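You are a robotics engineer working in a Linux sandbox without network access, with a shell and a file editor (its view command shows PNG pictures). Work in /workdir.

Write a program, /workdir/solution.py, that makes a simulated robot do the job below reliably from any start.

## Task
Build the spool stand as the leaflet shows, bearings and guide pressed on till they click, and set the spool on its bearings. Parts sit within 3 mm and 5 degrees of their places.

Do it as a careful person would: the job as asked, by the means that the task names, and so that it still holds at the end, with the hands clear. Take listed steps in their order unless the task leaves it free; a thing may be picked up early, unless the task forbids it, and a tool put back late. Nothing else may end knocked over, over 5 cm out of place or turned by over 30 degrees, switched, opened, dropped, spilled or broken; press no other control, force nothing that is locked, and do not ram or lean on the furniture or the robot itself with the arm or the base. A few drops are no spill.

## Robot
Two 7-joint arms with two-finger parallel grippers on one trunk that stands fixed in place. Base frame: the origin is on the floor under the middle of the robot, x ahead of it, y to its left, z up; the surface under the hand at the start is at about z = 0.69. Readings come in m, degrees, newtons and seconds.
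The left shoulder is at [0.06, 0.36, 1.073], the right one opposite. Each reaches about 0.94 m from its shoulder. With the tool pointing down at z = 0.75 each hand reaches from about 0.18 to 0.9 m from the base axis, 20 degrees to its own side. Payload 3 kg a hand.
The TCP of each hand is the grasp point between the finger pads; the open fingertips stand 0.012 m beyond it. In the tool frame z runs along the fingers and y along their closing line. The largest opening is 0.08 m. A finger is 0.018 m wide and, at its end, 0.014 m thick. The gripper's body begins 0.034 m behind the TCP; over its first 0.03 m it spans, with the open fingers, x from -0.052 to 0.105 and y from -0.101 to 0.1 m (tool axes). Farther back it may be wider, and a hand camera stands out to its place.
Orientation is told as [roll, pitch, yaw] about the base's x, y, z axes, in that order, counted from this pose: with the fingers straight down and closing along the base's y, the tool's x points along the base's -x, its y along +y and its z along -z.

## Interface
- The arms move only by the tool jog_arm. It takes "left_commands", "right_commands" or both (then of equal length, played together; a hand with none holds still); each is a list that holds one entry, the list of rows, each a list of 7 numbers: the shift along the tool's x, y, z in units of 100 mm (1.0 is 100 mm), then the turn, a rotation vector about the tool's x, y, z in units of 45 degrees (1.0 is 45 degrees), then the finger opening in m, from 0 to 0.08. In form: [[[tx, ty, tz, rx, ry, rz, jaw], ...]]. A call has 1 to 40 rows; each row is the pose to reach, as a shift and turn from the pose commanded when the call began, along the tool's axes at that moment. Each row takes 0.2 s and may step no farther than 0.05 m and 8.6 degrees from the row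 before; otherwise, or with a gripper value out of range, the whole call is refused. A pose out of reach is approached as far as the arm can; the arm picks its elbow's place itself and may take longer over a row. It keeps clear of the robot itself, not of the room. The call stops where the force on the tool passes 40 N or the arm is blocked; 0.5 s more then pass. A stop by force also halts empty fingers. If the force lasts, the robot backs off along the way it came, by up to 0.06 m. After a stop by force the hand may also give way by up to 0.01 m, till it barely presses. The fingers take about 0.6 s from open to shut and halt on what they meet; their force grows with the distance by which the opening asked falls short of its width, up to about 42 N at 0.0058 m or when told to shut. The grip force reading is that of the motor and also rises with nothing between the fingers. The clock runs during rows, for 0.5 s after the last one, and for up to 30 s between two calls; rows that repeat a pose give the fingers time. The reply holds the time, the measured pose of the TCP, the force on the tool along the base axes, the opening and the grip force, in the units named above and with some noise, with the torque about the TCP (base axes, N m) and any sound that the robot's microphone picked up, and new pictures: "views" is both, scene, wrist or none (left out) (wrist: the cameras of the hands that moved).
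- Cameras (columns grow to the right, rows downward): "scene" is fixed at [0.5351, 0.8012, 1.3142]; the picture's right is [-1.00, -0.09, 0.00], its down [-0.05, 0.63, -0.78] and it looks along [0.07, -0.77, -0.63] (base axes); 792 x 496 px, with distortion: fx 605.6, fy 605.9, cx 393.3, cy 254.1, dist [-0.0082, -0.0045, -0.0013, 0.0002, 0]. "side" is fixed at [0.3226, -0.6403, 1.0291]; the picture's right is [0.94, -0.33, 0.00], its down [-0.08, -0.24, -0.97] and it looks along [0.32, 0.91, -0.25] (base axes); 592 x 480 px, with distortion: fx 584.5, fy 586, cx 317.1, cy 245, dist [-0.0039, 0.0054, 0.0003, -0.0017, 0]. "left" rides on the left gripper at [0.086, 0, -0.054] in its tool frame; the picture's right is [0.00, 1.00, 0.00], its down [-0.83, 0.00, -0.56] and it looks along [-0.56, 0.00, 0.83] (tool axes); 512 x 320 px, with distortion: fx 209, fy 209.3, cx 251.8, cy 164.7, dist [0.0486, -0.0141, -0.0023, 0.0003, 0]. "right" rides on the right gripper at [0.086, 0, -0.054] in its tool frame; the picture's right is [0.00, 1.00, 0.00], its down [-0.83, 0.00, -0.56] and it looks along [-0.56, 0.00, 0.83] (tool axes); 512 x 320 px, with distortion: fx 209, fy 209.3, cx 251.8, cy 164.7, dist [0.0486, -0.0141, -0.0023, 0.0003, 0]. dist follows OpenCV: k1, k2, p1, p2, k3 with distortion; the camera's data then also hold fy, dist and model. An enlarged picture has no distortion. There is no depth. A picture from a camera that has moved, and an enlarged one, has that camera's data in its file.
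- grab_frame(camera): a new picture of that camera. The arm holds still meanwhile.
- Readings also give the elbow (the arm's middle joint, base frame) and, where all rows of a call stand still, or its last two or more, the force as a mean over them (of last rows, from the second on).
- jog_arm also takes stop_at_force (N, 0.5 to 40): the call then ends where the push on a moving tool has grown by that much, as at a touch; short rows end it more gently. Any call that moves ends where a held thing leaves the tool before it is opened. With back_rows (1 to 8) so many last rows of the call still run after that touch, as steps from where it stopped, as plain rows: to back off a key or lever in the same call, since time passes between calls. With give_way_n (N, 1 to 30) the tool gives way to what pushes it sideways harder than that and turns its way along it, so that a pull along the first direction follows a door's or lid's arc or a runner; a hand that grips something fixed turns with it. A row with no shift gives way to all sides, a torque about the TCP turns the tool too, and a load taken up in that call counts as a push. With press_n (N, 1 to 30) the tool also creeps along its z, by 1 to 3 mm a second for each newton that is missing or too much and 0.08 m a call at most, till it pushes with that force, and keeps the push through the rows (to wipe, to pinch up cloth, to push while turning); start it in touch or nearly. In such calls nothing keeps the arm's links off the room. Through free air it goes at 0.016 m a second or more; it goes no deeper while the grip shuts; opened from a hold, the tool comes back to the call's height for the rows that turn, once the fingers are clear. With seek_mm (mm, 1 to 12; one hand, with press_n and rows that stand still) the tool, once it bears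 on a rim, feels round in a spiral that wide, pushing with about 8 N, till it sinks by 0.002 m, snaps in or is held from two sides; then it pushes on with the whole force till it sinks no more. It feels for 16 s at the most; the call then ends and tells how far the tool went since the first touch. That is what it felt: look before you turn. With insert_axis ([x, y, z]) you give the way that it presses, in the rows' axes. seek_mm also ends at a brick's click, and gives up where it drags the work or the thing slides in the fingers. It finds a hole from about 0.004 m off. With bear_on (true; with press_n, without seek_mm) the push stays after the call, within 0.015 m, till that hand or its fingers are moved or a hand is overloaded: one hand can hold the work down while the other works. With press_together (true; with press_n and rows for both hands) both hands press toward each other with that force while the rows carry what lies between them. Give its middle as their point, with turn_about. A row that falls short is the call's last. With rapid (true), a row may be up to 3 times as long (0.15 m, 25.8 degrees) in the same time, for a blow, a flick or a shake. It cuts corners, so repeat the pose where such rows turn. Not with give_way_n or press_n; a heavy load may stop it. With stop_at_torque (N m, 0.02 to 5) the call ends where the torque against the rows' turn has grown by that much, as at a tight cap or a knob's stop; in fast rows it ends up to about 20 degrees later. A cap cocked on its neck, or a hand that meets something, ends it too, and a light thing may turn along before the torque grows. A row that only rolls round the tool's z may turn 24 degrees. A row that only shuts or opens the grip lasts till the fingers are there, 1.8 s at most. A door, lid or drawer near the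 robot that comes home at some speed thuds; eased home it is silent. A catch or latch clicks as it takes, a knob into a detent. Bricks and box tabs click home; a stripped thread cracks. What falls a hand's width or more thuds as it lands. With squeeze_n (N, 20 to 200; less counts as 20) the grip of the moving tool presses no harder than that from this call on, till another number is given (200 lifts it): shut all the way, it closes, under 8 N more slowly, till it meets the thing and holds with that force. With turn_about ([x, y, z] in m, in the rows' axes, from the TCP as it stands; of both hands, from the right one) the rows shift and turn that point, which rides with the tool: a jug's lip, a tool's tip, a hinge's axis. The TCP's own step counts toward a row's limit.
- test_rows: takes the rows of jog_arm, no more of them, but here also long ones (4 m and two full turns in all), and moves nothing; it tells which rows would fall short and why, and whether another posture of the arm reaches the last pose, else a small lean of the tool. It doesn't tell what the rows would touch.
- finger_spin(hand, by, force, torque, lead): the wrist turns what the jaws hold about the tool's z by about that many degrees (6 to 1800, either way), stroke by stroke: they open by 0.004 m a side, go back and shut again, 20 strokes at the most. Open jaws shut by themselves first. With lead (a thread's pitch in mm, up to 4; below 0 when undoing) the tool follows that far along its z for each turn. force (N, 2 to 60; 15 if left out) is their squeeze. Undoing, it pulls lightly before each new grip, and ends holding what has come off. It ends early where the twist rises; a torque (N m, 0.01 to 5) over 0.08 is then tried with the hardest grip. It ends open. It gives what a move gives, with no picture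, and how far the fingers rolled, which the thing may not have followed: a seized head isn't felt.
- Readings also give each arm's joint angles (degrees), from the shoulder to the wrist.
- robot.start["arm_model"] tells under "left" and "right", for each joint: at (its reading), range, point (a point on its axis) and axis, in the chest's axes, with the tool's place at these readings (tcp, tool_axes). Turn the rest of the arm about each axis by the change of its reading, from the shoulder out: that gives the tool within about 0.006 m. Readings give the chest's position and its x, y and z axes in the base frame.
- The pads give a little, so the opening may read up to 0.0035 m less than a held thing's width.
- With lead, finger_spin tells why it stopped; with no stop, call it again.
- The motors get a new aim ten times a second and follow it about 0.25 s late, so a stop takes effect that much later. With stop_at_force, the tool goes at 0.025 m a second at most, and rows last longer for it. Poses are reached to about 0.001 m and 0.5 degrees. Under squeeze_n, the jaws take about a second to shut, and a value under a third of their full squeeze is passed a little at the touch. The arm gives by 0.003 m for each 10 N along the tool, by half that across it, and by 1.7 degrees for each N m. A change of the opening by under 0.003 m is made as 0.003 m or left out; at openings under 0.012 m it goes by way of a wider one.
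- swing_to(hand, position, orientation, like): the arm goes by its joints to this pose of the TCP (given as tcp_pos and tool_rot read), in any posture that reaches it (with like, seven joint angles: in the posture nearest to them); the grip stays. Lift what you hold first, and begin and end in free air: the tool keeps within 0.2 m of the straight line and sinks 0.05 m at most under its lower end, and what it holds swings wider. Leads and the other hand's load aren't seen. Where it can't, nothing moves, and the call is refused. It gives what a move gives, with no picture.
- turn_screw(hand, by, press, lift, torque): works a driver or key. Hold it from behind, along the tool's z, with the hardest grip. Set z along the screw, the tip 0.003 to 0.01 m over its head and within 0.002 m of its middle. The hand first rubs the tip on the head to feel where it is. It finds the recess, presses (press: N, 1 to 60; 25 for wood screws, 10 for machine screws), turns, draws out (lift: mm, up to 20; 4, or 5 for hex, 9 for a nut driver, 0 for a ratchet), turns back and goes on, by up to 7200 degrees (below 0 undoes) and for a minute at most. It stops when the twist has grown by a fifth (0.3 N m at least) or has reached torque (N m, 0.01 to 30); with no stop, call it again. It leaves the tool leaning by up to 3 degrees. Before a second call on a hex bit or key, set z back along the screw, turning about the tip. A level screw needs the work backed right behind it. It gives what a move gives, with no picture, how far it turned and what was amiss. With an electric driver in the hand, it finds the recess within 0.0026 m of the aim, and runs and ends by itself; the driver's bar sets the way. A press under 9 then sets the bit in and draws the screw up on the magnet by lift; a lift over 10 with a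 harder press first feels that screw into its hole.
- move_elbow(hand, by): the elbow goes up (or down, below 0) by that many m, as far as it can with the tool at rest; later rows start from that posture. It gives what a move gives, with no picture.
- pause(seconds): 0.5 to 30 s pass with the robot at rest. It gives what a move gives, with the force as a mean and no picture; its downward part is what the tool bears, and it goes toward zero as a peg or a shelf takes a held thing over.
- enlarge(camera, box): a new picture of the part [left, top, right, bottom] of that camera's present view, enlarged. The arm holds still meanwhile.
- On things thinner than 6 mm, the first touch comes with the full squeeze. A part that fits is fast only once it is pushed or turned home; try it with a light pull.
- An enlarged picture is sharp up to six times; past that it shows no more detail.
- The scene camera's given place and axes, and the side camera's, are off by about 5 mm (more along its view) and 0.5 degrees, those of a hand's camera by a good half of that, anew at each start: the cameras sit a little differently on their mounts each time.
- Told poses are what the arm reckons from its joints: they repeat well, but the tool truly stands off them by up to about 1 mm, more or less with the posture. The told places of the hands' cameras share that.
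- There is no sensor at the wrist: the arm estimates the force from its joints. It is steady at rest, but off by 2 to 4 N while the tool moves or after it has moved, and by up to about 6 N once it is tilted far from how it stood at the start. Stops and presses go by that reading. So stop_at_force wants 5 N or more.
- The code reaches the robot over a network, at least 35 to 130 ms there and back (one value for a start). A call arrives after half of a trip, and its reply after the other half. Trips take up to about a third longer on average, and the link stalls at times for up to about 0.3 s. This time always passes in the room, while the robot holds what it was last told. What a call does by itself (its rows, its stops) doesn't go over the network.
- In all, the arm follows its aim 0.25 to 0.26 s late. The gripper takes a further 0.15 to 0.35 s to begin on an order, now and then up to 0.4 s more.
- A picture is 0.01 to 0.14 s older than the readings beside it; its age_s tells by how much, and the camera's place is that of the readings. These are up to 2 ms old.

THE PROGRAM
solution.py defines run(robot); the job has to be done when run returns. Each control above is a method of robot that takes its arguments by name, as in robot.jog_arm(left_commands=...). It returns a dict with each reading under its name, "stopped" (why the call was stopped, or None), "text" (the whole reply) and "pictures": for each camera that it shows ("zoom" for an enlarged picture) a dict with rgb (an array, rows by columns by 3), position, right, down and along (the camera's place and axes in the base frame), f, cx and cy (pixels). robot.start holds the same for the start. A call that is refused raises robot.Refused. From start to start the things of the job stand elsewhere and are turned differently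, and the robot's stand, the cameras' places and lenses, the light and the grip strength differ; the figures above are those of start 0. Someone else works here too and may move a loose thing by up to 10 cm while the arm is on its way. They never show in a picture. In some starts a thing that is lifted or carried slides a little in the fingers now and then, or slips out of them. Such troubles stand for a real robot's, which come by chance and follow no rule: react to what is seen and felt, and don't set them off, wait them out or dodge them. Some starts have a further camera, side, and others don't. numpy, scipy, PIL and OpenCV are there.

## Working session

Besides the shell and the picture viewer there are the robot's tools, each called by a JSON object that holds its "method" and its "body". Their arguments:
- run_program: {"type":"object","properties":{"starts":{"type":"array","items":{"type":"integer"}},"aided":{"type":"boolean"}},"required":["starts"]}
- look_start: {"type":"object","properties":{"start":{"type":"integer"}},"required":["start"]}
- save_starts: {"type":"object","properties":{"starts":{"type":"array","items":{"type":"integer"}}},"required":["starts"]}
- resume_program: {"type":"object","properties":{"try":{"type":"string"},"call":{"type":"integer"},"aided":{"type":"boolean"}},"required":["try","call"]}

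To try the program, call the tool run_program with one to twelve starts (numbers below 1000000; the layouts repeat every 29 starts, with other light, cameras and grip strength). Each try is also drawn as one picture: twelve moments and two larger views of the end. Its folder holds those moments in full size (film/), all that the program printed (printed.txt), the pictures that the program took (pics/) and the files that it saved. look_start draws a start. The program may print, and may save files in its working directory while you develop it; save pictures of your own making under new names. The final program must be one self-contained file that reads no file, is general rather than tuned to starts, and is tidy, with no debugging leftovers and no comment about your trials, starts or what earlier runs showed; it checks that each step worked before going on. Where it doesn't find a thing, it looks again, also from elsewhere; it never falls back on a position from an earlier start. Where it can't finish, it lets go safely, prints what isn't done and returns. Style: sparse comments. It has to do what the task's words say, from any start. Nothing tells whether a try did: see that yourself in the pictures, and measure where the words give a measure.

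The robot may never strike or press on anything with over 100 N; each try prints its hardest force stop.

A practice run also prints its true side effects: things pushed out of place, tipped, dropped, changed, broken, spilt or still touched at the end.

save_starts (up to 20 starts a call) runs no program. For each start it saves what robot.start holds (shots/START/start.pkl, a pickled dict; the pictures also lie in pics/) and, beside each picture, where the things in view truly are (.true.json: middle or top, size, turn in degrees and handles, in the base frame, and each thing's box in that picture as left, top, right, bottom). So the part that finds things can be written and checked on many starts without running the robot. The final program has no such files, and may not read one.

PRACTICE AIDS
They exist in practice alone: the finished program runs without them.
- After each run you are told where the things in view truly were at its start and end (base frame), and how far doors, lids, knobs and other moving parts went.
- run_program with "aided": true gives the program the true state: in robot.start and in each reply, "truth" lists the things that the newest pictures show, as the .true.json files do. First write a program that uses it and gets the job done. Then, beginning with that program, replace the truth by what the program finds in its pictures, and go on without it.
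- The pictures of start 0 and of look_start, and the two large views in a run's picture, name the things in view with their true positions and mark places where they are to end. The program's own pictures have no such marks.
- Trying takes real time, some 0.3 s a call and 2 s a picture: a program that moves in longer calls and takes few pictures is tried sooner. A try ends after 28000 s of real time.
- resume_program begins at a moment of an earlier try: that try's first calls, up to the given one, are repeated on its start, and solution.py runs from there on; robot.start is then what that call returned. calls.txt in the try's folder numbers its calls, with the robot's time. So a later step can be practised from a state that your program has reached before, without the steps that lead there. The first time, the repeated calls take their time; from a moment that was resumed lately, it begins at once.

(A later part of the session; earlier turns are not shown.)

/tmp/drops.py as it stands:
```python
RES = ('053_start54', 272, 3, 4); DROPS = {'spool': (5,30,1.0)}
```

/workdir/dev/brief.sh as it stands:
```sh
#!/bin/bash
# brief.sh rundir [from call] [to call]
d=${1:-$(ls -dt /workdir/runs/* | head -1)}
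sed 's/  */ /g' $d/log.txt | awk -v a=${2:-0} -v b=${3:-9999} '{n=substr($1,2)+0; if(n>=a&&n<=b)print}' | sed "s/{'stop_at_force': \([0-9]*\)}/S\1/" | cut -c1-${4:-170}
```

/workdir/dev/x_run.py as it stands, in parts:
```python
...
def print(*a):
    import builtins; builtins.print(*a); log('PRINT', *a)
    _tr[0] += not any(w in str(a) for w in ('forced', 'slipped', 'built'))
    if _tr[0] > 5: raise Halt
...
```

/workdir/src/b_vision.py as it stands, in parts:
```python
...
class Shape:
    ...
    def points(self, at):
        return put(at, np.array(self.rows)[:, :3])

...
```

```bash
cd /workdir; cat src/e_survey.py src/g_push.py
```

```text
# ---------------------------------------------------------------- the overview

AREA = grid(0.32, 0.64, 0, step=0.004) + (0.72, 0.18, TABLE)
LEAFLET_LEAN = 27
BOARD_HEIGHT, BEARING_HEIGHT, ON_PEG, CRADLED = 0.004, 0.007, 0.015, 0.076
PEG_LEVEL = TABLE + BOARD_HEIGHT + ON_PEG


def footprint(outline, gap):
    """Points inside a flat outline, and points round it at this gap."""
    points = grid(0.16, 0.16, 0, step=0.003)
    contour = (np.array(outline) / MM).astype(np.float32)
    depth = np.array([cv2.pointPolygonTest(contour, tuple(p[:2] / MM), True) for p in points]) * MM
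    return tuple(p[np.linspace(0, len(p) - 1, 60).astype(int)]
                 for p in (points[(depth > 0.002) & (depth < 0.014)], points[abs(depth + gap) < 0.0015]))


def white_point(picture):
    uv = picture.project(grid(0.1, 0.25, 0, step=0.005) + (0.72, 0.25, TABLE))
    colours = picture.sample(uv)[picture.shows(uv)]
    colour = np.median(colours[colours.min(1) >= np.median(colours.min(1))], 0)
    return colour / colour.mean()


class Survey:
    """Finds the things roughly in one overview from each hand. What is found is hidden from later searches."""

    def __init__(self, pictures):
        self.pictures, self.light, self.grey, self.bare = pictures, [], [], []
        for picture in pictures:
            rgb, uv = picture.rgb, picture.project(AREA)
            light = rgb.mean(-1) / np.percentile(picture.sample(uv)[picture.shows(uv)].mean(-1), 70)
            colour = np.ptp(rgb, axis=-1) / (rgb.max(-1) + 1)
            green = (rgb[..., 1] - rgb[..., ::2].max(-1)) / (rgb[..., 1] + 1)
            shade = 1 - light / (cv2.morphologyEx(light, cv2.MORPH_CLOSE, np.ones((35, 35))) + 0.01)
            self.light.append(light)
            self.grey.append(((shade - 0.12) / 0.15).clip(0, 1) * (colour < 0.4) * (light > 0.2))
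            self.bare.append(((light > 0.55) & (shade < 0.15) & (colour < 0.16) & (green < 0.03)).astype(np.float32))
        patch = (self.look(self.bare, AREA) > 0.4).reshape(len(np.unique(AREA[:, 0])), -1).astype(np.uint8)
        _, labels, stats, _ = cv2.connectedComponentsWithStats(cv2.morphologyEx(patch, cv2.MORPH_OPEN, np.ones((3, 3))))
        self.top = ConvexHull(AREA[labels.ravel() == 1 + stats[1:, cv2.CC_STAT_AREA].argmax(), :2])
        self.area = AREA[inset(self.top, AREA) > -0.01]

    def colour(self, name):
        return [((tint(p.rgb, name) - 0.3) / 0.35).clip(0, 1) for p in self.pictures]

    def look(self, fields, points):
        total, count = 0.0, 0
        for picture, field in zip(self.pictures, fields):
            uv = picture.project(points)
            shown = picture.shows(uv)
            total, count = total + shown * picture.sample(uv, field), count + shown
        return total / np.maximum(count, 1)

    def hide(self, thing):
        for picture in self.pictures:
            picture.hide(thing.cloud)
        return thing

    def search(self, fields, height, inside, outside, yaws, spacing=1, others=None):
        """The score and pose at which the fields cover most inside points, and (the others) fewest outside ones."""
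        seeds = self.area + UP * height
        seeds = seeds[self.look(fields, seeds) > 0.4][::spacing]
        best = (0.0, None)
        for yaw in yaws if len(seeds) else ():
            score = self.look(fields, seeds[:, None] + put(turn("z", yaw), inside)).mean(1)
            hopeful = np.argsort(-score)[:100]
            score = score[hopeful] - self.look(others or fields, seeds[hopeful, None] + put(turn("z", yaw), outside)).mean(1)
            if score.max() > best[0]:
                best = (score.max(), flat(*seeds[hopeful[score.argmax()]], yaw))
        return best

    def sharpen(self, kind, *guesses):
        thing = Thing(kind, guesses[0])
        fits = [fit(p, SHAPES[kind], guess, (0.007, 0.007, 0, 0, 0, 4), 0.01) for p in self.pictures for guess in guesses]
        thing.at = max(fits, key=lambda f: f[1])[0]
        return thing

    def spool(self, *heights):
        """An upright spool with its middle at one of these heights over the table."""
        def arc(radius, offsets, angles):
            return np.array([(radius * np.sin(a), y, radius * np.cos(a) - 0.064) for y in offsets for a in np.radians(angles)])

        inside = arc(0.064, (-0.012, 0, 0.012), range(-110, 21, 10))
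        outside = np.concatenate([arc(0.07, (-0.027, 0.027), range(-100, 21, 15)), arc(0.076, (-0.012, 0, 0.012), (-130, -120, 35, 45))])
        found = [self.search(self.colour("purple"), height + 0.064, inside, outside, range(-90, 90, 4)) for height in heights]
        score, at = max(found, key=lambda f: f[0])
        return [self.sharpen("spool", raised(at, -0.064))] if score > 0.4 else []

    def toppled_spool(self):
        """A lying spool shows only an arc of its winding, on the side toward a camera."""
        arcs = []
        for picture, purple in zip(self.pictures, self.colour("purple")):
            uv = picture.project(self.area + UP * 0.023)
            arcs.append((self.area[picture.shows(uv) & (picture.sample(uv, cv2.erode(purple, None)) > 0.4)], picture.camera[:3, 3]))
        arc, eye = max(arcs, key=lambda found: len(found[0]))
        if len(arc) < 5:
            return []
        near = np.median(arc, 0) + UP * 0.023
        return [self.hide(Thing("toppled spool", shift(*near + 0.055 * heading(bearing_of(near - eye))), askew=True))]

    def leaflet(self):
        """Found by the fine dark line along its foot."""
        lines = []
        for light in self.light:
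            ridge = cv2.morphologyEx(np.log(cv2.blur(light, (3, 1)) + 0.03), cv2.MORPH_BLACKHAT, np.ones((7, 1)))
            lines.append((ridge / 0.05).clip(0, 1) * (light > 0.5))
        foot = grid(0, 0.21, 0, step=0.007)
        score, at = self.search(lines, 0, foot, foot - 0.012 * X, range(-25, 26), 3)
        return [self.hide(Thing("leaflet", at @ turn("y", LEAFLET_LEAN)))] if score > 0.3 else []

    def base(self):
        score, at = self.search(self.colour("blue"), 0.009, *footprint(BASE_OUTLINE, 0.012), range(0, 180, 5), 3)
        if score < 0.3:
            return []
        at = raised(at, BASE_HEIGHT - 0.009)
        return [self.sharpen("base", at, at @ FLIP)]

    def patch(self, kind):
        """Where a part's colour shows, whatever its pose."""
        score, at = self.search(self.colour(SHAPES[kind].colour), 0.012, grid(0.012, 0.012, 0, step=0.004), UP[None], [0])
        return [self.hide(Thing(kind, at @ shift(*-CLOUDS[kind].mean(0)), askew=True))] if score > 0.2 else []

    def frames(self, count):
        found, marks = [], footprint(FRAME_OUTLINE - (0, 0.01), 0.009)
        for _ in range(count):
            score, at = self.search(self.colour("orange"), PLATE / 2, *marks, range(0, 360, 6))
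            found += [self.hide(self.sharpen("frame", at @ shift(0, -0.01, 0)))] if score > 0.4 else self.patch("frame")
        return found

    def board(self):
        marks = footprint(box(-0.128, 0.128, -0.02, 0.02), 0.008)
        score, at = self.search(self.grey, BOARD_HEIGHT, *marks, range(-180, 0, 2), 2, [1 - bare for bare in self.bare])
        return [Thing("board", at)] if score > 0.3 else []

    def guide(self, yaw):
        post = np.array([(0, 0, z) for z in np.arange(-0.045, 0.008, 0.003)])
        score, at = self.search(self.colour("teal"), EYE, post, np.array([(0, 0, 0.03), (0, 0, -0.08)]), [yaw])
        return [Thing("guide", at @ shift(0, 0, BOARD_HEIGHT - EYE))] if score > 0.6 else self.patch("guide")


def any_pose(picture, kind):
    """The pose of a part that may have fallen anyhow, and the share of its edges that agree."""
    shape, random = SHAPES[kind], np.random.default_rng(0)
    coloured = cv2.blur(tint(picture.rgb, shape.colour), (3, 3)) > 0.5
    mask = cv2.morphologyEx((coloured & (picture.hidden == 0)).astype(np.uint8), cv2.MORPH_OPEN, np.ones((5, 5)))
    if mask.sum() < 200:
        return None, 0.0
    far = 0.012 * picture.f / (picture.camera[2, 3] - TABLE)
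    mask = cv2.morphologyEx(mask, cv2.MORPH_CLOSE, cv2.getStructuringElement(cv2.MORPH_ELLIPSE, (int(far) * 3 // 2 | 1,) * 2))
    rim = max(cv2.findContours(mask, cv2.RETR_EXTERNAL, cv2.CHAIN_APPROX_NONE)[0], key=cv2.contourArea)
    mask = cv2.fillPoly(0 * mask, [rim], 1)
    rim = rim[np.linspace(0, len(rim) - 1, 60).astype(int), 0].astype(np.float32)
    off = cv2.distanceTransform(1 - (mask | picture.hidden), cv2.DIST_L2, 3)
    points = shape.points(np.eye(4))
    middle = points.mean(0)
    points = (points - middle)[np.linspace(0, len(points) - 1, 110).astype(int)]
    centre = np.argwhere(mask).mean(0)[::-1]

    def costs(turns, places):
        world = np.einsum("nij,pj->npi", turns.as_matrix(), points) + places[:, None]
        uv = picture.project(world).astype(np.float32)
        missed = np.sqrt(sum((uv[:, :, None, k] - rim[:, k]) ** 2 for k in range(2)).min(1))
        aloft = (abs(world[..., 2].min(1) - TABLE - 0.008) - 0.01).clip(0)
        return (picture.sample(uv, off).clip(0, far).mean(1) + missed.clip(0, far).mean(1)) / far + 20 * aloft

    def settle(turns, freedom):
        heights = TABLE + 0.008 * freedom[2] - (turns.as_matrix()[:, 2] @ points.T).min(1)
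        places = picture.on_level(centre, heights[:, None])
        best = np.argsort(costs(turns, places))[:20]
        for spread in np.geomspace(1, 0.15, 12):
            again = np.repeat(best, 25)
            noise = random.normal(size=(len(again), 6)) * freedom * spread * (np.arange(len(again)) % 25 > 0)[:, None]
            turns, places = Rotation.from_rotvec(noise[:, 3:] * 0.15) * turns[again], places[again] + noise[:, :3] * 0.005
            cost = costs(turns, places).reshape(-1, 25)
            best = (np.arange(len(cost)) * 25 + cost.argmin(1))[np.argsort(cost.min(1))]
        return [pose(turns[k].as_matrix(), places[k]) @ shift(*-middle) for k in best[:6]]

    square = [Rotation.from_euler("z", yaw, degrees=True) * Rotation.create_group("O") for yaw in range(0, 90, 9)]
    guesses = []
    for turns, freedom in ((Rotation.concatenate(square), (1, 1, 0, 0, 0, 1)), (Rotation.random(3000, random), (1,) * 6)):
        for axis in range(3):
            guesses += settle(turns[abs(turns.as_matrix()[:, 2]).argmax(1) == axis], np.array(freedom))
    fits = [fit(picture, shape, guess, (0.006, 0.006, 0.006, 8, 8, 8), 0.004) for guess in guesses]
    return max(fits, key=lambda f: f[1] - costs(Rotation.from_matrix([f[0][:3, :3]]), put(f[0], [middle]))[0])


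# ---------------------------------------------------------------- towing the base, which is too wide to grip

HOOK_POINTS = (-0.069, -0.026, -0.017, -0.008, 0, 0.008, 0.017, 0.026, 0.045)


def hooks(x, side):
    """Tool poses, in the base's axes, that dip a corner of one open finger into a slot; the most upright first."""
    tools, tips = [], np.array([(a, b, 0.012) for a in (-0.009, 0.009) for b in (-OPEN / 2 - 0.014, OPEN / 2 + 0.014)])
    for along, across, yaw in itertools.product((10, -10, 25, -25, 40, -40), (27, 40), (0, 90, 180, 270)):
        if along * x > -0.1:
            tool = turn("y", along) @ turn("x", -side * across) @ hold((0, 0, 0), yaw)
            corner = min(put(tool, tips), key=lambda p: p[2])
            tools.append(shift(*(x, side * (SLOT_Y + MM), 0) - corner) @ tool)
    return tools


def plan_tow(room, arm, goals):
    """The straight tow, in line with its middle, that takes the base nearest to a goal: hook and shift."""
    base, goals, tows = room.one("base"), cKDTree(goals[:, :2]), []
    outline, others = base.cloud[::3, :2], cKDTree(np.concatenate([t.cloud[:, :2] for t in room.things if t is not base]))
    least = min(0.012, others.query(outline)[0].min() - MM)
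    for x, side in itertools.product(HOOK_POINTS, (-1, 1)):
        ray = np.outer(np.arange(36) * 0.01, base.level[:3, :3] @ unit((x, side * SLOT_Y, 0)))
        free = (others.query(ray[:, None, :2] + outline)[0].min(1) > least) & (inset(room.top, base.place + ray) > 0.07)
        ray = ray[np.logical_and.accumulate(free)]
        left_over = goals.query((base.place + ray)[:, :2])[0].clip(0.007)
        if len(ray) < 2 or left_over.argmin() < 2:
            continue
        ray = ray[:left_over.argmin() + 1]
        tools = hooks(x, side)
        entry = room.clearance(arm, [raised(base.level @ t, h) for t in tools for h in (0, 0.04)], OPEN, [base])
        for tool in [t for t, gap in zip(tools, entry.reshape(-1, 2).min(1)) if gap > 0.006][:8]:
            gaps = room.clearance(arm, [shift(*end) @ base.level @ tool for end in ray], OPEN, [base])
            end = np.logical_and.accumulate(gaps > 0.005).sum() - 1
            tilt = np.arccos(-tool[2, 2])
            tows.append((left_over[end] + 0.02 * tilt + 0.1 * abs(x) + 0.0002 * end, end, (tool, ray[end])))
    tows = [tow for tow in tows if tow[1] > 1]
    if not tows:
        raise Trouble("there is no way to tow the base within reach")
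    return min(tows, key=lambda tow: tow[0])[2]
```

```bash
cd /workdir; cat src/c_arm.py; cat src/a_geom.py
```

```text
# ---------------------------------------------------------------- one arm

def finger_shape(jaw):
    shape, face = Shape(), (1, 0, -1)
    for side in (-1, 1):
        def y(beyond):
            return side * (jaw / 2 + beyond)
        shape.line((0.00918, y(0.0035), 0.00938), (0.00918, y(0.0085), 0.00938), face, (0, 0, -1), Shape.STEP, MM)
        shape.line((0.00918, y(0.00934), 0.008), (0.00918, y(0.00934), -0.005), face, (0, -side, 0), Shape.STEP, 1.3 * MM)
        shape.line((-0.00918, y(0.0035), -0.00533), (-0.00918, y(0.0075), -0.00533), face, (1, 0, 0), Shape.STEP, MM)
    return shape


class Arm:
    def __init__(self, robot, name, readings):
        self.robot, self.name, self.readings = robot, name, readings
        model = robot.start["arm_model"][name]
        self.zero, self.range = np.array(model["at"]), np.array(model["range"])
        self.axes, self.points = unit(model["axis"]), np.array(model["point"])
        self.home = pose(Rotation.from_matrix(np.transpose(model["tool_axes"])).as_matrix(), model["tcp"])
        self.chest = pose(np.transpose(robot.start["chest axes"]), robot.start["chest position"])
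        self.shoulder = put(self.chest, self.points[0])
        self.aim, self.jaw = self.pose, min(self.width, OPEN)
        self.mount, self.white, self.load, self.sounds = CAMERA, np.ones(3), None, ""

    def read(self, key):
        return np.array(self.readings[f"{self.name}_{key}"], float)

    @property
    def pose(self):
        rot = Rotation.from_euler("xyz", self.read("tool_rot"), degrees=True).as_matrix()
        return pose(rot, self.read("tcp_pos")) @ DOWN

    @property
    def width(self):
        return float(self.read("gripper_width"))

    def forward(self, q):
        """Tool poses, joint axes and joint points for rows of joint angles."""
        chain, axes, points = np.tile(self.chest, (len(q), 1, 1)), [], []
        for angle, axis, point in zip(np.radians(q - self.zero).T, self.axes, self.points):
            axes.append(chain[:, :3, :3] @ axis)
            points.append(chain[:, :3, :3] @ point + chain[:, :3, 3])
            step = np.tile(np.eye(4), (len(q), 1, 1))
            step[:, :3, :3] = Rotation.from_rotvec(np.outer(angle, axis)).as_matrix()
            step[:, :3, 3] = point - step[:, :3, :3] @ point
            chain = chain @ step
        return chain @ self.home, np.stack(axes, 1), np.stack(points, 1)

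    def solve(self, poses, any_roll=False):
        """Elbow-up joint angles for tool poses, their joint points, and the room left to any limit (degrees)."""
        poses = np.array(poses).reshape(-1, 4, 4)
        q = np.tile([0.0, 20, 0, 100, 0, 60, 0], (len(poses), 1))
        way = poses[:, :3, 3] - 0.2 * poses[:, :3, 2] - self.shoulder
        q[:, 0] = np.degrees(np.arctan2(way[:, 1], way[:, 0])) * np.sign(self.axes[0, 2])
        for used in [[0, 1, 3, 4, 5]] * 19 + [[0, 1, 2, 3, 4, 5]] * 4:
            tool, axes, points = self.forward(q)
            tip, z = tool[:, None, :3, 3], tool[:, None, :3, 2]
            error = np.concatenate([poses[:, :3, 3] - tip[:, 0], 0.3 * (poses[:, :3, 2] - z[:, 0])], 1)
            jac = np.concatenate([np.cross(axes, tip - points), 0.3 * np.cross(axes, z)], 2)[:, used]
            normal = jac @ jac.transpose(0, 2, 1) + 4e-4 * np.eye(len(used))
            step = np.degrees(np.linalg.solve(normal, jac @ error[..., None])[..., 0])
            q[:, used] += step / np.maximum(abs(step).max(1, keepdims=True) / 20, 1)
            q[:, 3] = q[:, 3].clip(STRETCHED - 8, None)
        x, wanted, middle = tool[:, :3, 0], poses[:, :3, 0], self.range[6].mean()
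        roll = np.degrees(np.arctan2((np.cross(x, wanted) * axes[:, 6]).sum(1), (x * wanted).sum(1)))
        q[:, 6] = middle + wrap(roll - middle)
        room = np.minimum(q - self.range[:, 0], self.range[:, 1] - q)[:, :6 if any_roll else 7]
        room = np.minimum(room.min(1), q[:, 3] - STRETCHED)
        return q, points, np.where(np.linalg.norm(error, axis=1) < 0.002, room, -90)

    def play(self, path, **options):
        """Plays poses as rows and tells whether the touch that was asked for ended them."""
        while path:
            back = inv(self.aim)
            steps = list(itertools.takewhile(lambda s: np.linalg.norm(s[3:]) < 2.8, (untwist(back @ p) for p in path[:40])))
            rows = [[*map(float, s[:3] * 10), *map(float, np.degrees(s[3:]) / 45), float(self.jaw)] for s in steps]
            reply = self.robot.jog_arm(**{self.name + "_commands": [rows]}, **options)
            self.readings.update(reply)
            self.sounds += str(reply.get("heard") or "")
            played, path = [self.aim, *path[:len(rows)]], path[len(rows):]
            self.aim = played[-1]
            if reply["stopped"]:
                self.aim = min(stepped(played, 0.0003), key=lambda p: np.dot(apart(p, self.pose), (1, 0.0003)))
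            if self.load and self.width < self.held - 0.003:
                kind, self.load = self.load.kind, None
                raise Trouble(f"the {kind} slipped out of the {self.name} hand")
            if reply["stopped"]:
                if "stop_at_force" not in options:
                    raise Trouble(f"the {self.name} arm was stopped: {reply['stopped']}")
                return True
        return False

    def feel(self, *targets, step, **options):
        """A move that may meet something and stay off its target."""
        return self.play(stepped([self.aim, *targets], step) + [targets[-1]], **options)

    def move(self, *targets, step=0.035):
        """A move through free air, corrected till the hand is there."""
        for _ in range(3):
            self.play(stepped([self.aim, *targets], step) + [targets[-1]] * 2)
            far, turned = apart(self.aim, self.pose)
            if far < 0.0012 and turned < 1:
                return
            if far > 0.005 or turned > 3:
                self.lift_elbow()
            self.aim, targets = self.pose, targets[-1:]
        if far > 0.005 or turned > 3:
            raise Trouble(f"the {self.name} arm fell short")

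    def track(self, target):
        """Close poses on the straight way to the target, turned as by evenly turning joints."""
        q0, q1 = self.read("joint angles"), self.solve(target)[0][0]
        share = np.linspace(0, 1, int(max(abs(q1 - q0).max() / 5, apart(self.aim, target)[0] / 0.018)) + 2)
        poses = self.forward(q0 + np.outer(share, q1 - q0))[0]
        poses[0], poses[-1] = self.aim, target
        poses[:, :3, 3] = np.linspace(self.aim[:3, 3], target[:3, 3], len(poses))
        return poses

    def lift_elbow(self):
        self.readings.update(self.robot.move_elbow(hand=self.name, by=0.2))
        self.aim = self.pose

    def grip(self, jaw):
        self.jaw, self.load = jaw, None
        self.play([self.aim] * 3)
        return self.width

    def take(self, kind, at, low, high):
        """Shuts the fingers on a thing at this pose; their opening has to come to rest between low and high."""
        self.held = self.grip(0)
        if not low < self.held < high:
            raise Trouble(f"the {self.name} hand did not get hold of the {kind}")
        self.load = Thing(kind, inv(self.pose) @ at)

    def photo(self, points=None, margin=0.008):
        """An enlarged picture that shows these points, or the whole view."""
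        view = Picture(self.robot.start["pictures"][self.name], self.pose, self.mount)
        low, high = np.zeros(2), view.size
        if points is not None:
            points = np.reshape(points, (-1, 3))
            uv = view.project(points)
            pad = margin * view.f / np.linalg.norm(points - view.camera[:3, 3], axis=1).min()
            low, high = (uv.min(0) - pad).clip(0, view.size), (uv.max(0) + pad).clip(0, view.size)
            half = view.size * np.clip(((high - low) / view.size).max(), 1 / 6, 1) / 2
            middle = ((low + high) / 2).clip(half, view.size - half)
            low, high = middle - half, middle + half
        reply = self.robot.enlarge(camera=self.name, box=[int(round(v)) for v in (*low, *high)])
        raw = reply["pictures"]["zoom"]
        rot = Rotation.from_matrix(np.stack([raw["right"], raw["down"], raw["along"]], 1)).as_matrix()
        hand = pose(rot @ CAMERA[:3, :3].T, self.pose[:3, 3])
        picture = Picture(raw, hand, self.mount, self.white)
        picture.hide_fingers(self.width)
        return picture

    def calibrate(self):
        """Finds how the camera sits on the hand from pictures of the fingers."""
        shots = []
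        for jaw in (0.03, OPEN):
            shape = finger_shape(self.grip(jaw))
            picture = self.photo(shape.points(self.pose), 0.012)
            picture.hidden[:] = 0
            shots.append((picture, shape))

        def remount(x):
            for picture, _ in shots:
                picture.mount = shift(*x[:3] * 3 * MM) @ CAMERA @ twist(np.r_[0, 0, 0, np.radians(x[3:] * 0.3)])

        def residuals(x):
            remount(x)
            return np.concatenate([misfit(p, p.hand, e) for (p, _), e in zip(shots, found)])

        offsets = grid(0.012, 0.012, 0.012, step=MM)
        score = sum(contrast(p, shape, p.hand, offsets, MM) for p, shape in shots)
        x = np.r_[-offsets[score.argmax()] / (3 * MM), 0, 0, 0]
        for reach in (0.002, 0.0015, 0.001, 0.0005):
            remount(x)
            found = [find_edges(p, shape, p.hand, reach) for p, shape in shots]
            x = refine(residuals, x, 1.0)
        if (abs(residuals(x)) < 1).sum() < 0.5 * sum(e[3] for e in found):
            raise Trouble(f"the {self.name} camera does not show the fingers clearly")
        self.mount = shots[0][0].mount
import contextlib
import copy
import itertools

import cv2
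import numpy as np
from scipy.ndimage import gaussian_filter1d
from scipy.spatial import ConvexHull, cKDTree
from scipy.spatial.transform import Rotation

MM, TABLE = 0.001, 0.69
X, Y, UP = np.eye(3)


class Trouble(Exception):
    """A step did not work; the caller may look again and retry."""


# ---------------------------------------------------------------- poses (4 x 4)

def pose(rot=None, pos=(0, 0, 0)):
    out = np.eye(4)
    if rot is not None:
        out[:3, :3] = rot
    out[:3, 3] = pos
    return out


def shift(x, y, z):
    return pose(None, (x, y, z))


def turn(axis, degrees):
    axis = np.eye(3)["xyz".index(axis)] if isinstance(axis, str) else unit(axis)
    return pose(Rotation.from_rotvec(axis * np.radians(degrees)).as_matrix())


def facing(x, z, pos):
    return pose(np.stack([x, np.cross(z, x), z], 1), pos)


def twist(x):
    return pose(Rotation.from_rotvec(x[3:]).as_matrix(), x[:3])


def untwist(p):
    return np.r_[p[:3, 3], Rotation.from_matrix(p[:3, :3]).as_rotvec()]


def inv(p):
    return pose(p[:3, :3].T, -p[:3, :3].T @ p[:3, 3])


def put(p, points):
    return np.asarray(points) @ p[:3, :3].T + p[:3, 3]


def unit(v):
    v = np.asarray(v, float)
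    return v / np.maximum(np.linalg.norm(v, axis=-1, keepdims=True), 1e-12)


def heading(degrees):
    return np.array([np.cos(np.radians(degrees)), np.sin(np.radians(degrees)), 0.0])


def bearing_of(v):
    return float(np.degrees(np.arctan2(v[1], v[0])))


def wrap(degrees):
    return (degrees + 180) % 360 - 180


def flat(x, y, z, yaw):
    return shift(x, y, z) @ turn("z", yaw)


def raised(p, height):
    return shift(0, 0, height) @ p


def drawn_off(tool, height):
    """The tool this much higher, on a way that keeps its pads in their planes."""
    way = UP - tool[:3, 1] * tool[2, 1]
    return shift(*way * height / max(way[2], 0.3)) @ tool


def tilt_of(p):
    return np.degrees(np.arccos(np.clip(p[..., 2, 2], -1, 1)))


def apart(a, b):
    d = untwist(inv(a) @ b)
    return float(np.linalg.norm(d[:3])), float(np.degrees(np.linalg.norm(d[3:])))


def between(a, b, t):
    rot = a[:3, :3] @ twist(untwist(inv(a) @ b) * t)[:3, :3]
    return pose(rot, a[:3, 3] * (1 - t) + b[:3, 3] * t)


def stepped(poses, step):
    """The way through these poses, after the first, in steps of at most this length and 7 degrees."""
    path = []
    for a, b in zip(poses, poses[1:]):
        far, turned = apart(a, b)
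        count = int(max(far / step, turned / 7)) + 1
        path += [between(a, b, (k + 1) / count) for k in range(count)]
    return path


DOWN = pose(np.diag([-1.0, 1.0, -1.0]))
FLIP, OVER = turn("z", 180), turn("y", 180)
CAMERA = pose(np.array([[0, -0.8273, -0.5617], [1, 0, 0], [0, -0.5617, 0.8273]]), (0.086, 0, -0.054))
CAMERA[:3, :3] = Rotation.from_matrix(CAMERA[:3, :3]).as_matrix()


def hold(point, yaw, lean=0):
    """Tool pose at a point: fingers down, camera toward yaw + 180, the hand leaning toward yaw."""
    return flat(*point, yaw) @ turn("y", lean) @ DOWN


OPEN, STRETCHED = 0.08, 40
```

```bash
cd /workdir; ls runs | tail -30; ls runs/060_start78 | head -40; cat dev/res.sh; cat dev/dry.py; cat dev/off.py
```

```text
053_start54
053_start55
053_start56
054_start56
055_start56
056_start56
057_start55
058_start54
059_start57
059_start58
059_start59
059_start60
059_start61
059_start62
059_start63
059_start64
059_start65
059_start66
060_start67
060_start68
060_start69
060_start70
060_start71
060_start72
060_start73
060_start74
060_start75
060_start76
060_start77
060_start78
any058.jpg
any058.pkl
any059.jpg
any059.pkl
any060.jpg
any060.pkl
any100.jpg
any100.pkl
any122.jpg
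any122.pkl
any123.jpg
any123.pkl
any154.jpg
any154.pkl
any164.jpg
any164.pkl
any174.jpg
any174.pkl
any184.jpg
any184.pkl
calls.txt
film
film.png
fit001.pkl
fit001_0.jpg
fit002.pkl
fit002_0.jpg
fit003.pkl
fit003_0.jpg
fit004.pkl
fit004_0.jpg
fit005.pkl
fit005_0.jpg
fit006.pkl
fit006_0.jpg
fit007.pkl
fit007_0.jpg
fit008.pkl
fit008_0.jpg
fit009.pkl
#!/bin/bash
# res.sh run call firststep laststep+1 'DROPS dict'
echo "RES = ('$1', $2, $3, $4); DROPS = ${5:-{\}}" > /tmp/drops.py; /workdir/dev/mk.sh dev/hooks.py /tmp/drops.py dev/x_drop.py dev/x_run.py dev/x_res.py
from off import *
import time
ROOMS=pickle.load(open('/workdir/dev/rooms.pkl','rb'))
def _set(a,p):
    q=a.solve(p)[0][0]; t=p@inv(DOWN)
    a.readings[a.name+'_tcp_pos']=p[:3,3]; a.readings[a.name+'_tool_rot']=Rotation.from_matrix(t[:3,:3]).as_euler('xyz',degrees=True); a.readings[a.name+'_joint angles']=q; a.aim=p
def play(s,path,**o):
    r=s.solve(path[-1])[2][0]
    if r<-3: raise Trouble(f'{s.name} unreachable {np.round(path[-1][:3,3]*1000)} {r:.0f} q{s.solve(path[-1])[0][0].astype(int)} from {s.read("joint angles").astype(int)}')
    _set(s,path[-1]); return False
Arm.play=play
def grip(s,jaw): s.jaw,s.load=jaw,None; s.readings[s.name+'_gripper_width']=jaw; return jaw
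Arm.grip=grip
def take(s,kind,at,low,high): s.held=s.grip((low+high)/2); s.load=Thing(kind,inv(s.pose)@at)
Arm.take=take
Arm.lift_elbow=lambda s:None
class Dry(Job):
    pend=None
    def see(s,arm,thing,reach=0): pass
    def see_load(s,arm,eye=None): pass
    def calibrate(s): pass
    def make_out(s,thing):
        middle=thing.cloud.mean(0); tools = [hold((*middle[:2], TABLE), yaw, lean) @ shift(0, 0, -0.17) for lean in (0, 20, 40) for yaw in range(0, 360, 30)]
        s.travel(s.left, tools[s.best(s.left, tools, OPEN)], OPEN)
    def look_round(s,closely=False):
        for arm in s.arms: s.travel(arm, hold(OVERVIEW[arm.name], 0), OPEN)
        s.travel(s.right, REST['right'])
        if _way: s.base.at=shift(*_way.pop())@s.base.at; s.notes.append('tow')
        s.base.parts=s.built.values()
        if closely:
            for f in s.room.all('frame'): s.make_out(f)
    def lower(s,arm,target,force=10,step=0.004):
        arm.feel(target,step=step); f=sys._getframe(1).f_code.co_name
        return {'feel_foot':0.012,'insert':0.002,'push_down':0.004+force*0.0006}.get(f,0)
    def check_pins(s,frame):
        arm, tools = s.left, [raised(frame.level @ frame_grasps(k)[0], 0.05) for k in (-1, 1)]
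        s.travel(arm, tools[s.best(arm, tools, OPEN)], OPEN)
        done=getattr(frame,'done',False); frame.done=True; frame.points=frame_cloud([done]*2)
        return [0,0] if done else [None,None]
    def nudge(s,t): s.notes.append('nudge'); super().nudge(t)
    def move_aside(s,t): s.notes.append('aside'); return super().move_aside(t)
    def spool_seated(s): return apart(s.room.one('spool').at,s.seat)[0]<0.04
_way=[]; _tow=plan_tow
def plan_tow(*a):
    h,w=_tow(*a); _way[:]=[w]; return h,w
import lib; lib.plan_tow=plan_tow
def make(n):
    j=Dry(Fake(n,{'readings':{}})); j.notes=[]; top,things=ROOMS[n]; j.room.top=top; j.room.things=[Thing(k,a.copy()) for k,a in things]
    for f in j.room.all('frame'): f.points=frame_cloud((False,False))
    return j
def disturb(j,kind,rng):
    t=j.room.all(kind)[rng.integers(len(j.room.all(kind)))]; others=[o for o in j.room.things if o is not t]
    for _ in range(200):
        d=heading(rng.uniform(0,360))*rng.uniform(0.06,0.1); c=t.cloud+d
        low=[o for o in others if o.kind!='leaflet']; lf=j.room.one('leaflet').cloud
        if j.room.distance(c,low).min()>0.012 and inset(j.room.top,c).min()>0.015 and cKDTree(lf).query(c)[0].min()>0.015 and put(inv(j.room.one('leaflet').at),c)[:,0].max()<0:
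            t.at=shift(*d)@t.at; return f'{kind}->{np.round(t.place[:2]*1000).astype(int)}'
    return 'none'
def go(n,kind,seed):
    j=make(n); rng=np.random.default_rng(seed*100+n); _way.clear(); t0=time.time()
    what=disturb(j,kind,rng) if kind!='-' else ''
    res='ok'
    try:
        j.look_round(kind=='frame')
        for name,step in (('f1',lambda:j.build_side(1)),('f2',lambda:j.build_side(-1)),('guide',j.plant_guide),('spool',j.load_spool)):
            step()
    except Trouble as e:
        import traceback
        res=f'FAIL {name if "name" in dir() else ""} {e} @'+'/'.join(f.name for f in traceback.extract_tb(e.__traceback__)[2:])
    print(n,seed,what,res,*j.notes,f'{time.time()-t0:.0f}s',flush=True); return j
if __name__=='__main__':
    for seed in map(int,sys.argv[2].split(',')):
        for n in (map(int,sys.argv[3:]) if sys.argv[3:] else range(29)): go(n,sys.argv[1],seed)
from lib import *
class Fake:
    class Refused(Exception): pass
    def __init__(s,n,st):
        s.start={**pickle.load(open(f'/workdir/shots/{n%29 if not os.path.exists(f"/workdir/shots/{n}") else n}/start.pkl','rb')),**st['readings']}
def offline(run,call):
    st=pickle.load(open(f'/workdir/runs/{run}/state{call:03d}.pkl','rb'))
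    def und(d):
        if d: t=Thing(*d[:3]); t.height=d[3]; return t
    j=Job(Fake(int(run.split('start')[1]),st)); j.room.top=st['top']; j.fitted=st['fitted']; j.room.things=[und(t) for t in st['things']]; j.built.update({k:und(t) for k,t in st['built'].items()})
    for b in j.room.all('base'): b.parts=j.built.values()
    for a,d in zip(j.arms,st['arms']): a.__dict__.update(d,load=und(d['load']))
    return j
```

View /workdir/start0/pics/000_scene.png

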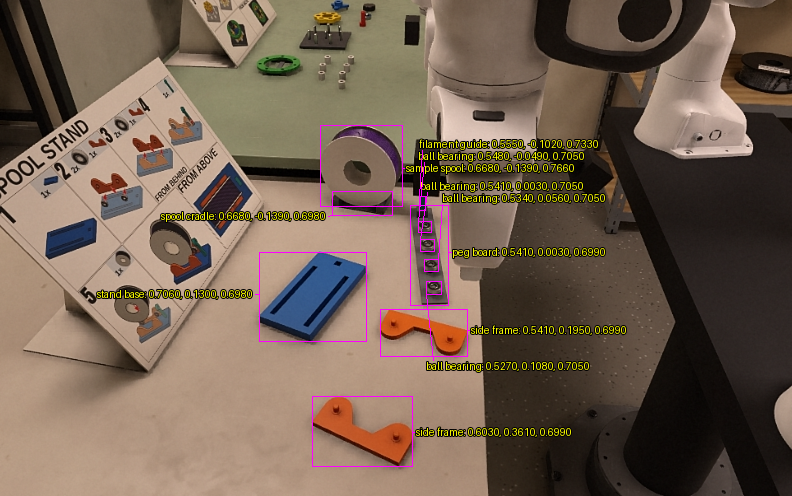

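View /workdir/runs/060_start78/film.png

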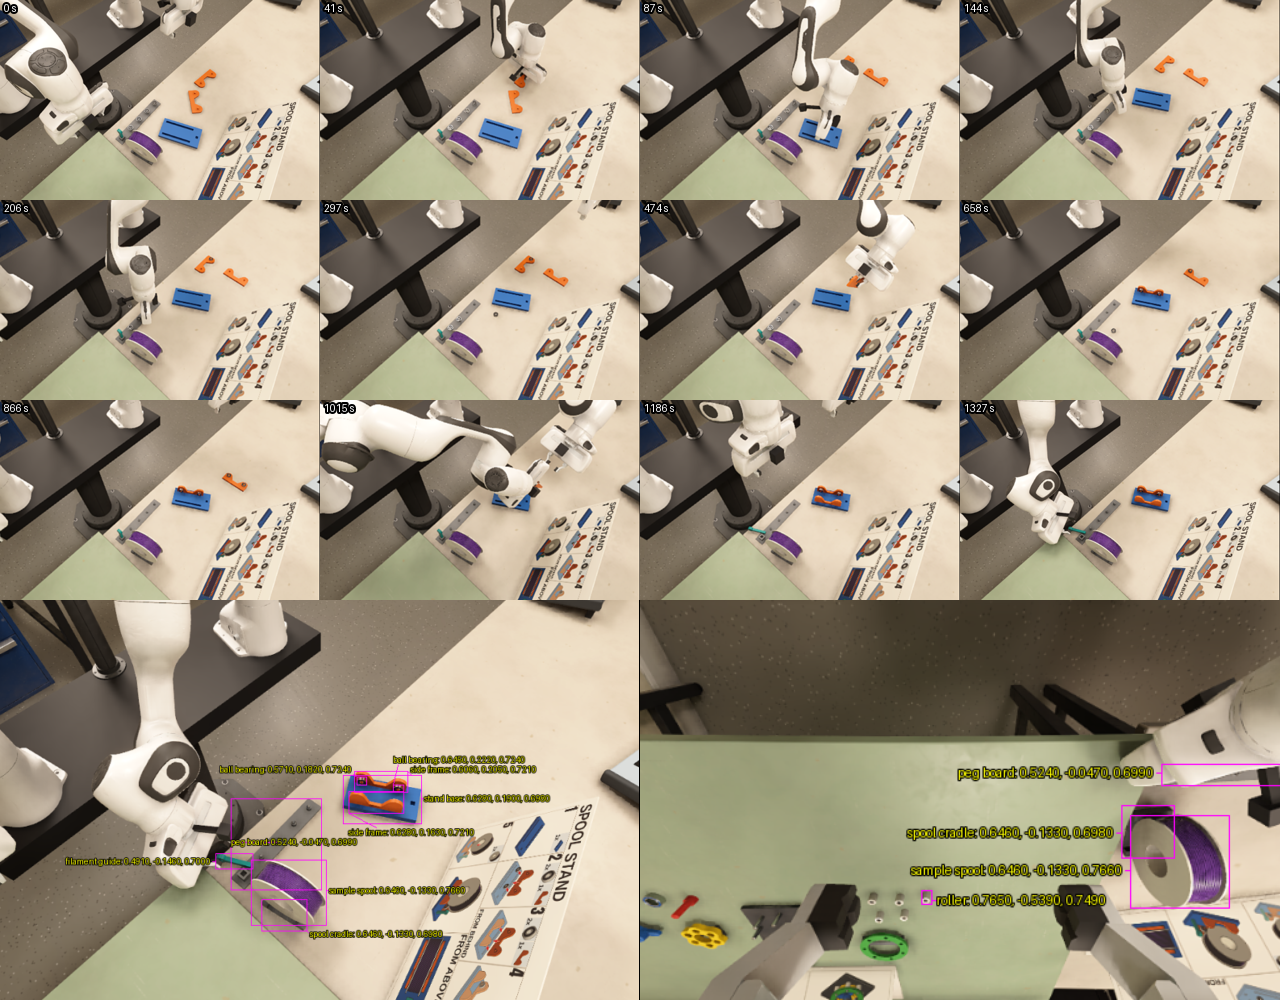

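```bash
cd /workdir; dev/brief.sh runs/060_start78 480 600 200 | head -70; ls runs/060_start78/state*; cd dev; python3 - <<'E'
import pickle,numpy as np
R=pickle.load(open('rooms.pkl','rb'))
for n in range(29):
    top,things=R[n]
    v=top.points[top.vertices]
    g=[a for k,a in things if k=='guide'][0]; s=[a for k,a in things if k=='spool'][0]
    print(n,np.round(v.min(0),3),np.round(v.max(0),3),'guide',np.round(g[:2,3],3),'spool',np.round(s[:2,3],3))
E
```

```text
[480] jog l t=1090.4 [555.4 -79.7 825.5] [ 15.8 21. -125.3] F [-0.1 -0.4 -0.6] w 0.034 q [ 4 106 -43] 
[481] jog l t=1093.8 [ 532.1 -155.3 798.1] [ 0. 34.9 -177. ] F [ 0.3 -1. -1.4] w 0.034 q [ 4 99 -70] 
[482] jog l t=1095.0 [ 533.6 -155.3 798. ] [ 0. 34.9 -177. ] F [-0.4 -1.4 -0.9] w 0.034 q [ 4 98 -70] 
[483] fit145 teal share 0.48 [ 527.66 -152.75 689.72] rpy[-0.18 -0.07 93.08] moved [3.22 5.53 0. ] [-0.18 -0.07 -0.03]
[484] jog l t=1096.3 [ 527.7 -152.4 791.1] [ 0. 34.9 -177. ] F [-0.1 -0.5 -0.4] w 0.034 q [ 4 99 -68] 
[484] >> lower left 
[485] jog l t=1099.9 [ 527.7 -152.4 752.2] [ 0. 34.9 -177. ] F [ 0.2 -0.9 -0.4] w 0.034 q [ 2 96 -65] S10 
[485] << lower 0.48
[486] jog l t=1101.5 [ 527.8 -152.4 752.2] [ 0. 34.9 -177. ] F [ 0.3 -0.9 -0.3] w 0.0097 q [ 3 96 -65] 
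[487] jog l t=1103.3 [ 527.6 -152.2 776.9] [ 0. 34.9 -177. ] F [-0.2 -0.4 -2.3] w 0.0097 q [ 3 98 -67] 
[487] >> feel_foot 
[488] jog l t=1105.2 [ 564.6 -110.6 877.6] [ 1.5 35.3 -159.9] F [-0.2 -1.1 -1. ] w 0.0 q [ 6 102 -69] stopped in row 6 (left hand): the held thing left the tool; the commanded pose is now the measured
[488] !! feel_foot the guide slipped out of the left hand
[488] !! plant_guide the guide slipped out of the left hand
[488] PRINT the guide: the guide slipped out of the left hand
[488] >> recover False
[489] jog l t=1107.1 [ 564.6 -110.4 877.5] [ 1.5 35.4 -160. ] F [-0.5 -1. -0.7] w 0.012 q [ 5 102 -69] 
[490] jog l t=1108.8 [ 531.1 -120.7 926.9] [ 1.5 35.4 -160. ] F [ 0.1 -1.6 -1.7] w 0.012 q [ 8 105 -70] 
[491] mov l t=1109.7 [ 531.3 -120.6 926.8] [ 1.5 35.4 -160. ] F [ 0.1 -1.7 -1.6] w 0.012 q [ 8 105 -70] {'hand': 'left', 'by': 0.2} left hand out of reach, approached as far as the arm can: row 1
[492] mov r t=1110.6 [ 420. -480. 1020.] [ 0.1 -0.1 -0.1] F [-1.3 -0.3 -0.3] w 0.0297 q [-17 153 -10] {'hand': 'right', 'by': 0.2} right hand out of reach, approached as far as the arm can: row 1
[493] jog r t=1112.8 [ 420. -480. 1020.] [ 0.1 -0.1 -0.1] F [-1.3 -0.2 -0.3] w 0.0297 q [-17 153 -10] 
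[493] >> look_round
[494] jog l t=1113.8 [ 531.3 -120.6 926.8] [ 1.5 35.4 -160. ] F [ 0. -1.6 -1.6] w 0.012 q [ 8 105 -70] 
[495] jog l t=1123.2 [ 520.7 199.2 1044.5] [ 5. -0.2 -17.5] F [-1.3 -1.3 -0.5] w 0.0795 q [ -5 132 7] 
[496] jog l t=1125.5 [ 519.7 239.7 1059.6] [0. 0.1 0. ] F [-1.1 -1.7 -2.1] w 0.0795 q [ -7 133 16] 
[497] jog r t=1126.5 [ 420. -480. 1020.] [ 0.1 -0.1 -0.1] F [-0.9 0.2 -0.2] w 0.0297 q [-17 153 -10] 
[498] jog r t=1132.7 [ 519.8 -120. 1060.4] [-0.2 0.1 -0.1] F [-0.8 -0.4 1. ] w 0.0798 q [ 10 125 27] 
[500] fit146 purple share 0.60 [ 643.25 -132.68 766. ] rpy[ 0. 0. 10.62] moved [-3.8 4.37 0. ] [ 0. 0. -3.38]
[500] fit147 purple share 0.90 [ 645.35 -133.58 766. ] rpy[ 0. 0. 10.75] moved [-1.99 2.99 0. ] [ 0. 0. -3.25]
[500] fit148 blue share 0.37 [625.08 188.89 706. ] rpy[ 0. 0. 28.23] moved [-3.96 -1.58 0. ] [0. 0. 3.23]
[500] fit149 blue share 0.30 [625.09 188.88 706. ] rpy[ 0. 0. -151.79] moved [3.96 1.59 0. ] [0. 0. 3.21]
[500] fit150 blue share 0.42 [628.46 188.68 706. ] rpy[ 0. 0. 28.26] moved [-0.99 -3.2 0. ] [0. 0. 3.26]
[500] fit151 blue share 0.38 [628.41 188.69 706. ] rpy[ 0. 0. -151.68] moved [1.03 3.18 0. ] [0. 0. 3.32]
[501] fit152 blue share 0.54 [626.07 189.74 706. ] rpy[ 0. 0. 28.15] moved [-1.6 2.06 0. ] [ 0. 0. -0.11]
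[502] fit153 teal share 0.32 [ 460.4 -156.76 694. ] rpy[ 0.51 0.21 -77.7 ] moved [-3.21 0.63 0. ] [0.5 0.24 8.3 ]
[503] jog r t=1140.7 [ 419.7 -480. 1019.6] [-0.1 0.4 0.2] F [-1.8 0.8 -1.2] w 0.0798 q [-16 152 -11] 
[503] >> make_out guide
[504] jog l t=1147.2 [ 460.2 -157.2 859.9] [ -0.1 0.1 -30. ] F [ 0.3 -0.5 0.2] w 0.0795 q [ 7 103 26] 
[505] any154 guide share 0.90 1.9s
[505] << make_out guide [ 523.86 -128.61 696.58] rpy[-86.19 2.94 117.24] True tilt 86
[505] ROOM spool[ 645 -134 766]11 base[626 190 706]28 guide[ 524 -129 697]117/tilt86
[505] >> plant_guide
[505] >> move_aside guide
[505] >> pick left guide 0.036 
[506] jog l t=1150.3 [ 460.2 -157.2 860. ] [ -0.1 0. -30. ] F [ 0.4 -0.6 0.1] w 0.0795 q [ 7 103 26] 
[507] jog l t=1158.5 [ 464.2 -158.8 742.9] [ 0.2 38.1 -152.6] F [-0.3 -1.4 -1.1] w 0.0357 q [ 3 95 -48] 
[508] fit155 teal share 0.81 [ 524.54 -128.44 693.89] rpy[-84.77 1.45 117.59] moved [-0.03 2.65 -0.86] [ 1.4 -0.46 -1.45]
[509] jog l t=1159.8 [ 465.8 -159.3 733.3] [ -0.1 36.6 -152.3] F [-1.1 -0.6 0.1] w 0.0357 q [ 4 94 -49] 
[509] >> lower left 
[510] jog l t=1161.2 [ 466.1 -159. 729.1] [ 0.3 36.5 -152.2] F [-0.7 0.6 1.1] w 0.0355 q [ 4 93 -48] S10 stopped in row 4 (left hand): touch
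[510] << lower 19.65
[510] !! pick the fingers touched something on their way to the guide
[510] !! move_aside the fingers touched something on their way to the guide
[510] !! plant_guide the fingers touched something on their way to the guide
[510] PRINT the guide: the fingers touched something on their way to the guide
[510] >> recover False
[511] jog l t=1162.6 [ 465.1 -155.6 729.5] [ 1. 36.3 -152. ] F [-7.1 12.7 7.6] w 0.0457 q [ 3 95 -47] 
[511] off [-0.9 3. 0.4] 0.9
[512] jog l t=1164.4 [ 434.3 -175.5 776.4] [ 0.3 36.5 -152.2] F [ 0.8 -0.8 -1.2] w 0.0475 q [ 6 97 -49] 
[513] mov l t=1165.3 [ 434.2 -175.5 776.5] [ 0.3 36.5 -152.2] F [ 0.7 -0.7 -1.2] w 0.0475 q [ 6 97 -49] {'hand': 'left', 'by': 0.2} left hand out of reach, approached as far as the arm can: row 1
[514] mov r t=1166.2 [ 419.7 -479.9 1019.7] [0.2 0. 0.2] F [-2. 0.1 -0.6] w 0.0798 q [-16 153 -11] {'hand': 'right', 'by': 0.2} right hand out of reach, approached as far as the arm can: row 1
[515] jog r t=1168.4 [ 419.7 -479.9 1019.6] [0.2 0. 0.2] F [-1.7 -0.1 -0.9] w 0.0798 q [-16 153 -11] 
[515] >> look_round
[516] jog l t=1170.2 [ 434.3 -175.9 900.3] [ 0.3 36.5 -152.2] F [-1.1 -1.7 -2.1] w 0.0475 q [ 9 101 -57] 
[517] jog l t=1178.6 [ 519.4 318.9 1063.2] [0.4 0. 0.1] F [-1.9 -1.2 -0.9] w 0.08 q [-17 135 9] 
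[517] off [-0.6 -1.1 3.2] 0.4
[518] jog l t=1179.8 [ 520.2 319.6 1059.9] [ 0.1 -0.3 0.1] F [-0.7 -0.7 -0.5] w 0.08 q [-17 135 9] 
[519] jog r t=1186.4 [ 519.9 -40.7 1060. ] [ 0. 0. -0.2] F [-2.5 -0.2 0. ] w 0.0798 q [ 16 116 35] 
[521] fit156 purple share 0.00 [ 648. -136. 766.] rpy[ 0. 0. 14.] moved [0. 0. 0.] [0. 0. 0.]
[521] fit157 purple share 0.72 [ 646.88 -133.08 766. ] rpy[ 0. 0. 11.85] moved [-0.38 3.1 0. ] [ 0. 0. -2.15]
runs/060_start78/state010.pkl
runs/060_start78/state017.pkl
runs/060_start78/state028.pkl
runs/060_start78/state039.pkl
runs/060_start78/state046.pkl
runs/060_start78/state053.pkl
runs/060_start78/state062.pkl
runs/060_start78/state103.pkl
runs/060_start78/state104.pkl
runs/060_start78/state109.pkl
runs/060_start78/state154.pkl
runs/060_start78/state168.pkl
runs/060_start78/state193.pkl
runs/060_start78/state207.pkl
runs/060_start78/state219.pkl
runs/060_start78/state232.pkl
runs/060_start78/state247.pkl
runs/060_start78/state269.pkl
runs/060_start78/state270.pkl
runs/060_start78/state275.pkl
runs/060_start78/state322.pkl
runs/060_start78/state337.pkl
runs/060_start78/state363.pkl
runs/060_start78/state368.pkl
runs/060_start78/state414.pkl
runs/060_start78/state441.pkl
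runs/060_start78/state454.pkl
runs/060_start78/state465.pkl
runs/060_start78/state478.pkl
runs/060_start78/state487.pkl
runs/060_start78/state488.pkl
runs/060_start78/state493.pkl
runs/060_start78/state505.pkl
runs/060_start78/state510.pkl
runs/060_start78/state515.pkl
runs/060_start78/state526.pkl
runs/060_start78/state531.pkl
runs/060_start78/state532.pkl
runs/060_start78/state537.pkl
runs/060_start78/state548.pkl
runs/060_start78/state554.pkl
runs/060_start78/state555.pkl
runs/060_start78/state560.pkl
runs/060_start78/state571.pkl
0 [ 0.452 -0.304] [1.04 0.82] guide [ 0.555 -0.102] spool [ 0.668 -0.139]
1 [ 0.504 -0.352] [1.04 0.82] guide [ 0.568 -0.048] spool [ 0.763 -0.164]
2 [ 0.5  -0.36] [1.04 0.82] guide [ 0.548 -0.211] spool [ 0.756 -0.287]
3 [ 0.504 -0.46 ] [1.04 0.82] guide [ 0.6   -0.242] spool [ 0.749 -0.245]
4 [ 0.552 -0.3  ] [1.04 0.82] guide [ 0.61  -0.062] spool [ 0.746 -0.135]
5 [ 0.556 -0.208] [1.04 0.82] guide [ 0.636 -0.078] spool [ 0.768 -0.08 ]
6 [ 0.452 -0.296] [1.04 0.82] guide [ 0.56  -0.191] spool [ 0.697 -0.184]
7 [ 0.504 -0.428] [1.04 0.82] guide [ 0.583 -0.145] spool [ 0.733 -0.226]
8 [ 0.552 -0.22 ] [1.04 0.82] guide [ 0.619 -0.155] spool [ 0.807 -0.09 ]
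9 [ 0.456 -0.176] [1.04 0.82] guide [ 0.547 -0.024] spool [ 0.657 -0.064]
10 [ 0.5 -0.2] [1.04 0.82] guide [ 0.58  -0.116] spool [ 0.779 -0.057]
11 [ 0.552 -0.2  ] [1.04 0.82] guide [ 0.65  -0.053] spool [ 0.769 -0.118]
12 [ 0.556 -0.352] [1.04 0.82] guide [ 0.63 -0.2 ] spool [ 0.748 -0.149]
13 [ 0.552 -0.348] [1.04 0.82] guide [ 0.632 -0.242] spool [ 0.775 -0.268]
14 [ 0.504 -0.432] [1.04 0.82] guide [ 0.575 -0.212] spool [ 0.776 -0.228]
15 [ 0.536 -0.46 ] [1.04 0.82] guide [ 0.651 -0.23 ] spool [ 0.815 -0.254]
16 [ 0.508 -0.356] [1.04 0.82] guide [ 0.575 -0.05 ] spool [ 0.766 -0.084]
17 [ 0.5   -0.404] [1.04 0.82] guide [ 0.595 -0.203] spool [ 0.757 -0.187]
18 [ 0.504 -0.2  ] [1.04 0.82] guide [ 0.593 -0.092] spool [ 0.753 -0.048]
19 [ 0.548 -0.164] [1.04 0.82] guide [ 0.694 -0.043] spool [ 0.819 -0.039]
20 [ 0.512 -0.2  ] [1.04 0.82] guide [ 0.529 -0.153] spool [ 0.645 -0.133]
21 [ 0.46  -0.324] [1.04 0.82] guide [ 0.52  -0.151] spool [ 0.711 -0.074]
22 [ 0.604 -0.256] [1.04 0.82] guide [ 0.648 -0.182] spool [ 0.861 -0.14 ]
23 [ 0.508 -0.204] [1.04 0.82] guide [ 0.567 -0.047] spool [ 0.716 -0.013]
24 [ 0.552 -0.368] [1.04 0.82] guide [ 0.601 -0.039] spool [ 0.795 -0.087]
25 [ 0.5   -0.452] [1.04 0.82] guide [ 0.544 -0.183] spool [ 0.762 -0.17 ]
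26 [ 0.604 -0.384] [1.04 0.82] guide [ 0.687 -0.192] spool [ 0.819 -0.149]
27 [ 0.596 -0.412] [1.04 0.82] guide [ 0.669 -0.196] spool [ 0.84  -0.177]
28 [ 0.504 -0.22 ] [1.04 0.82] guide [ 0.624 -0.108] spool [ 0.747 -0.061]
```

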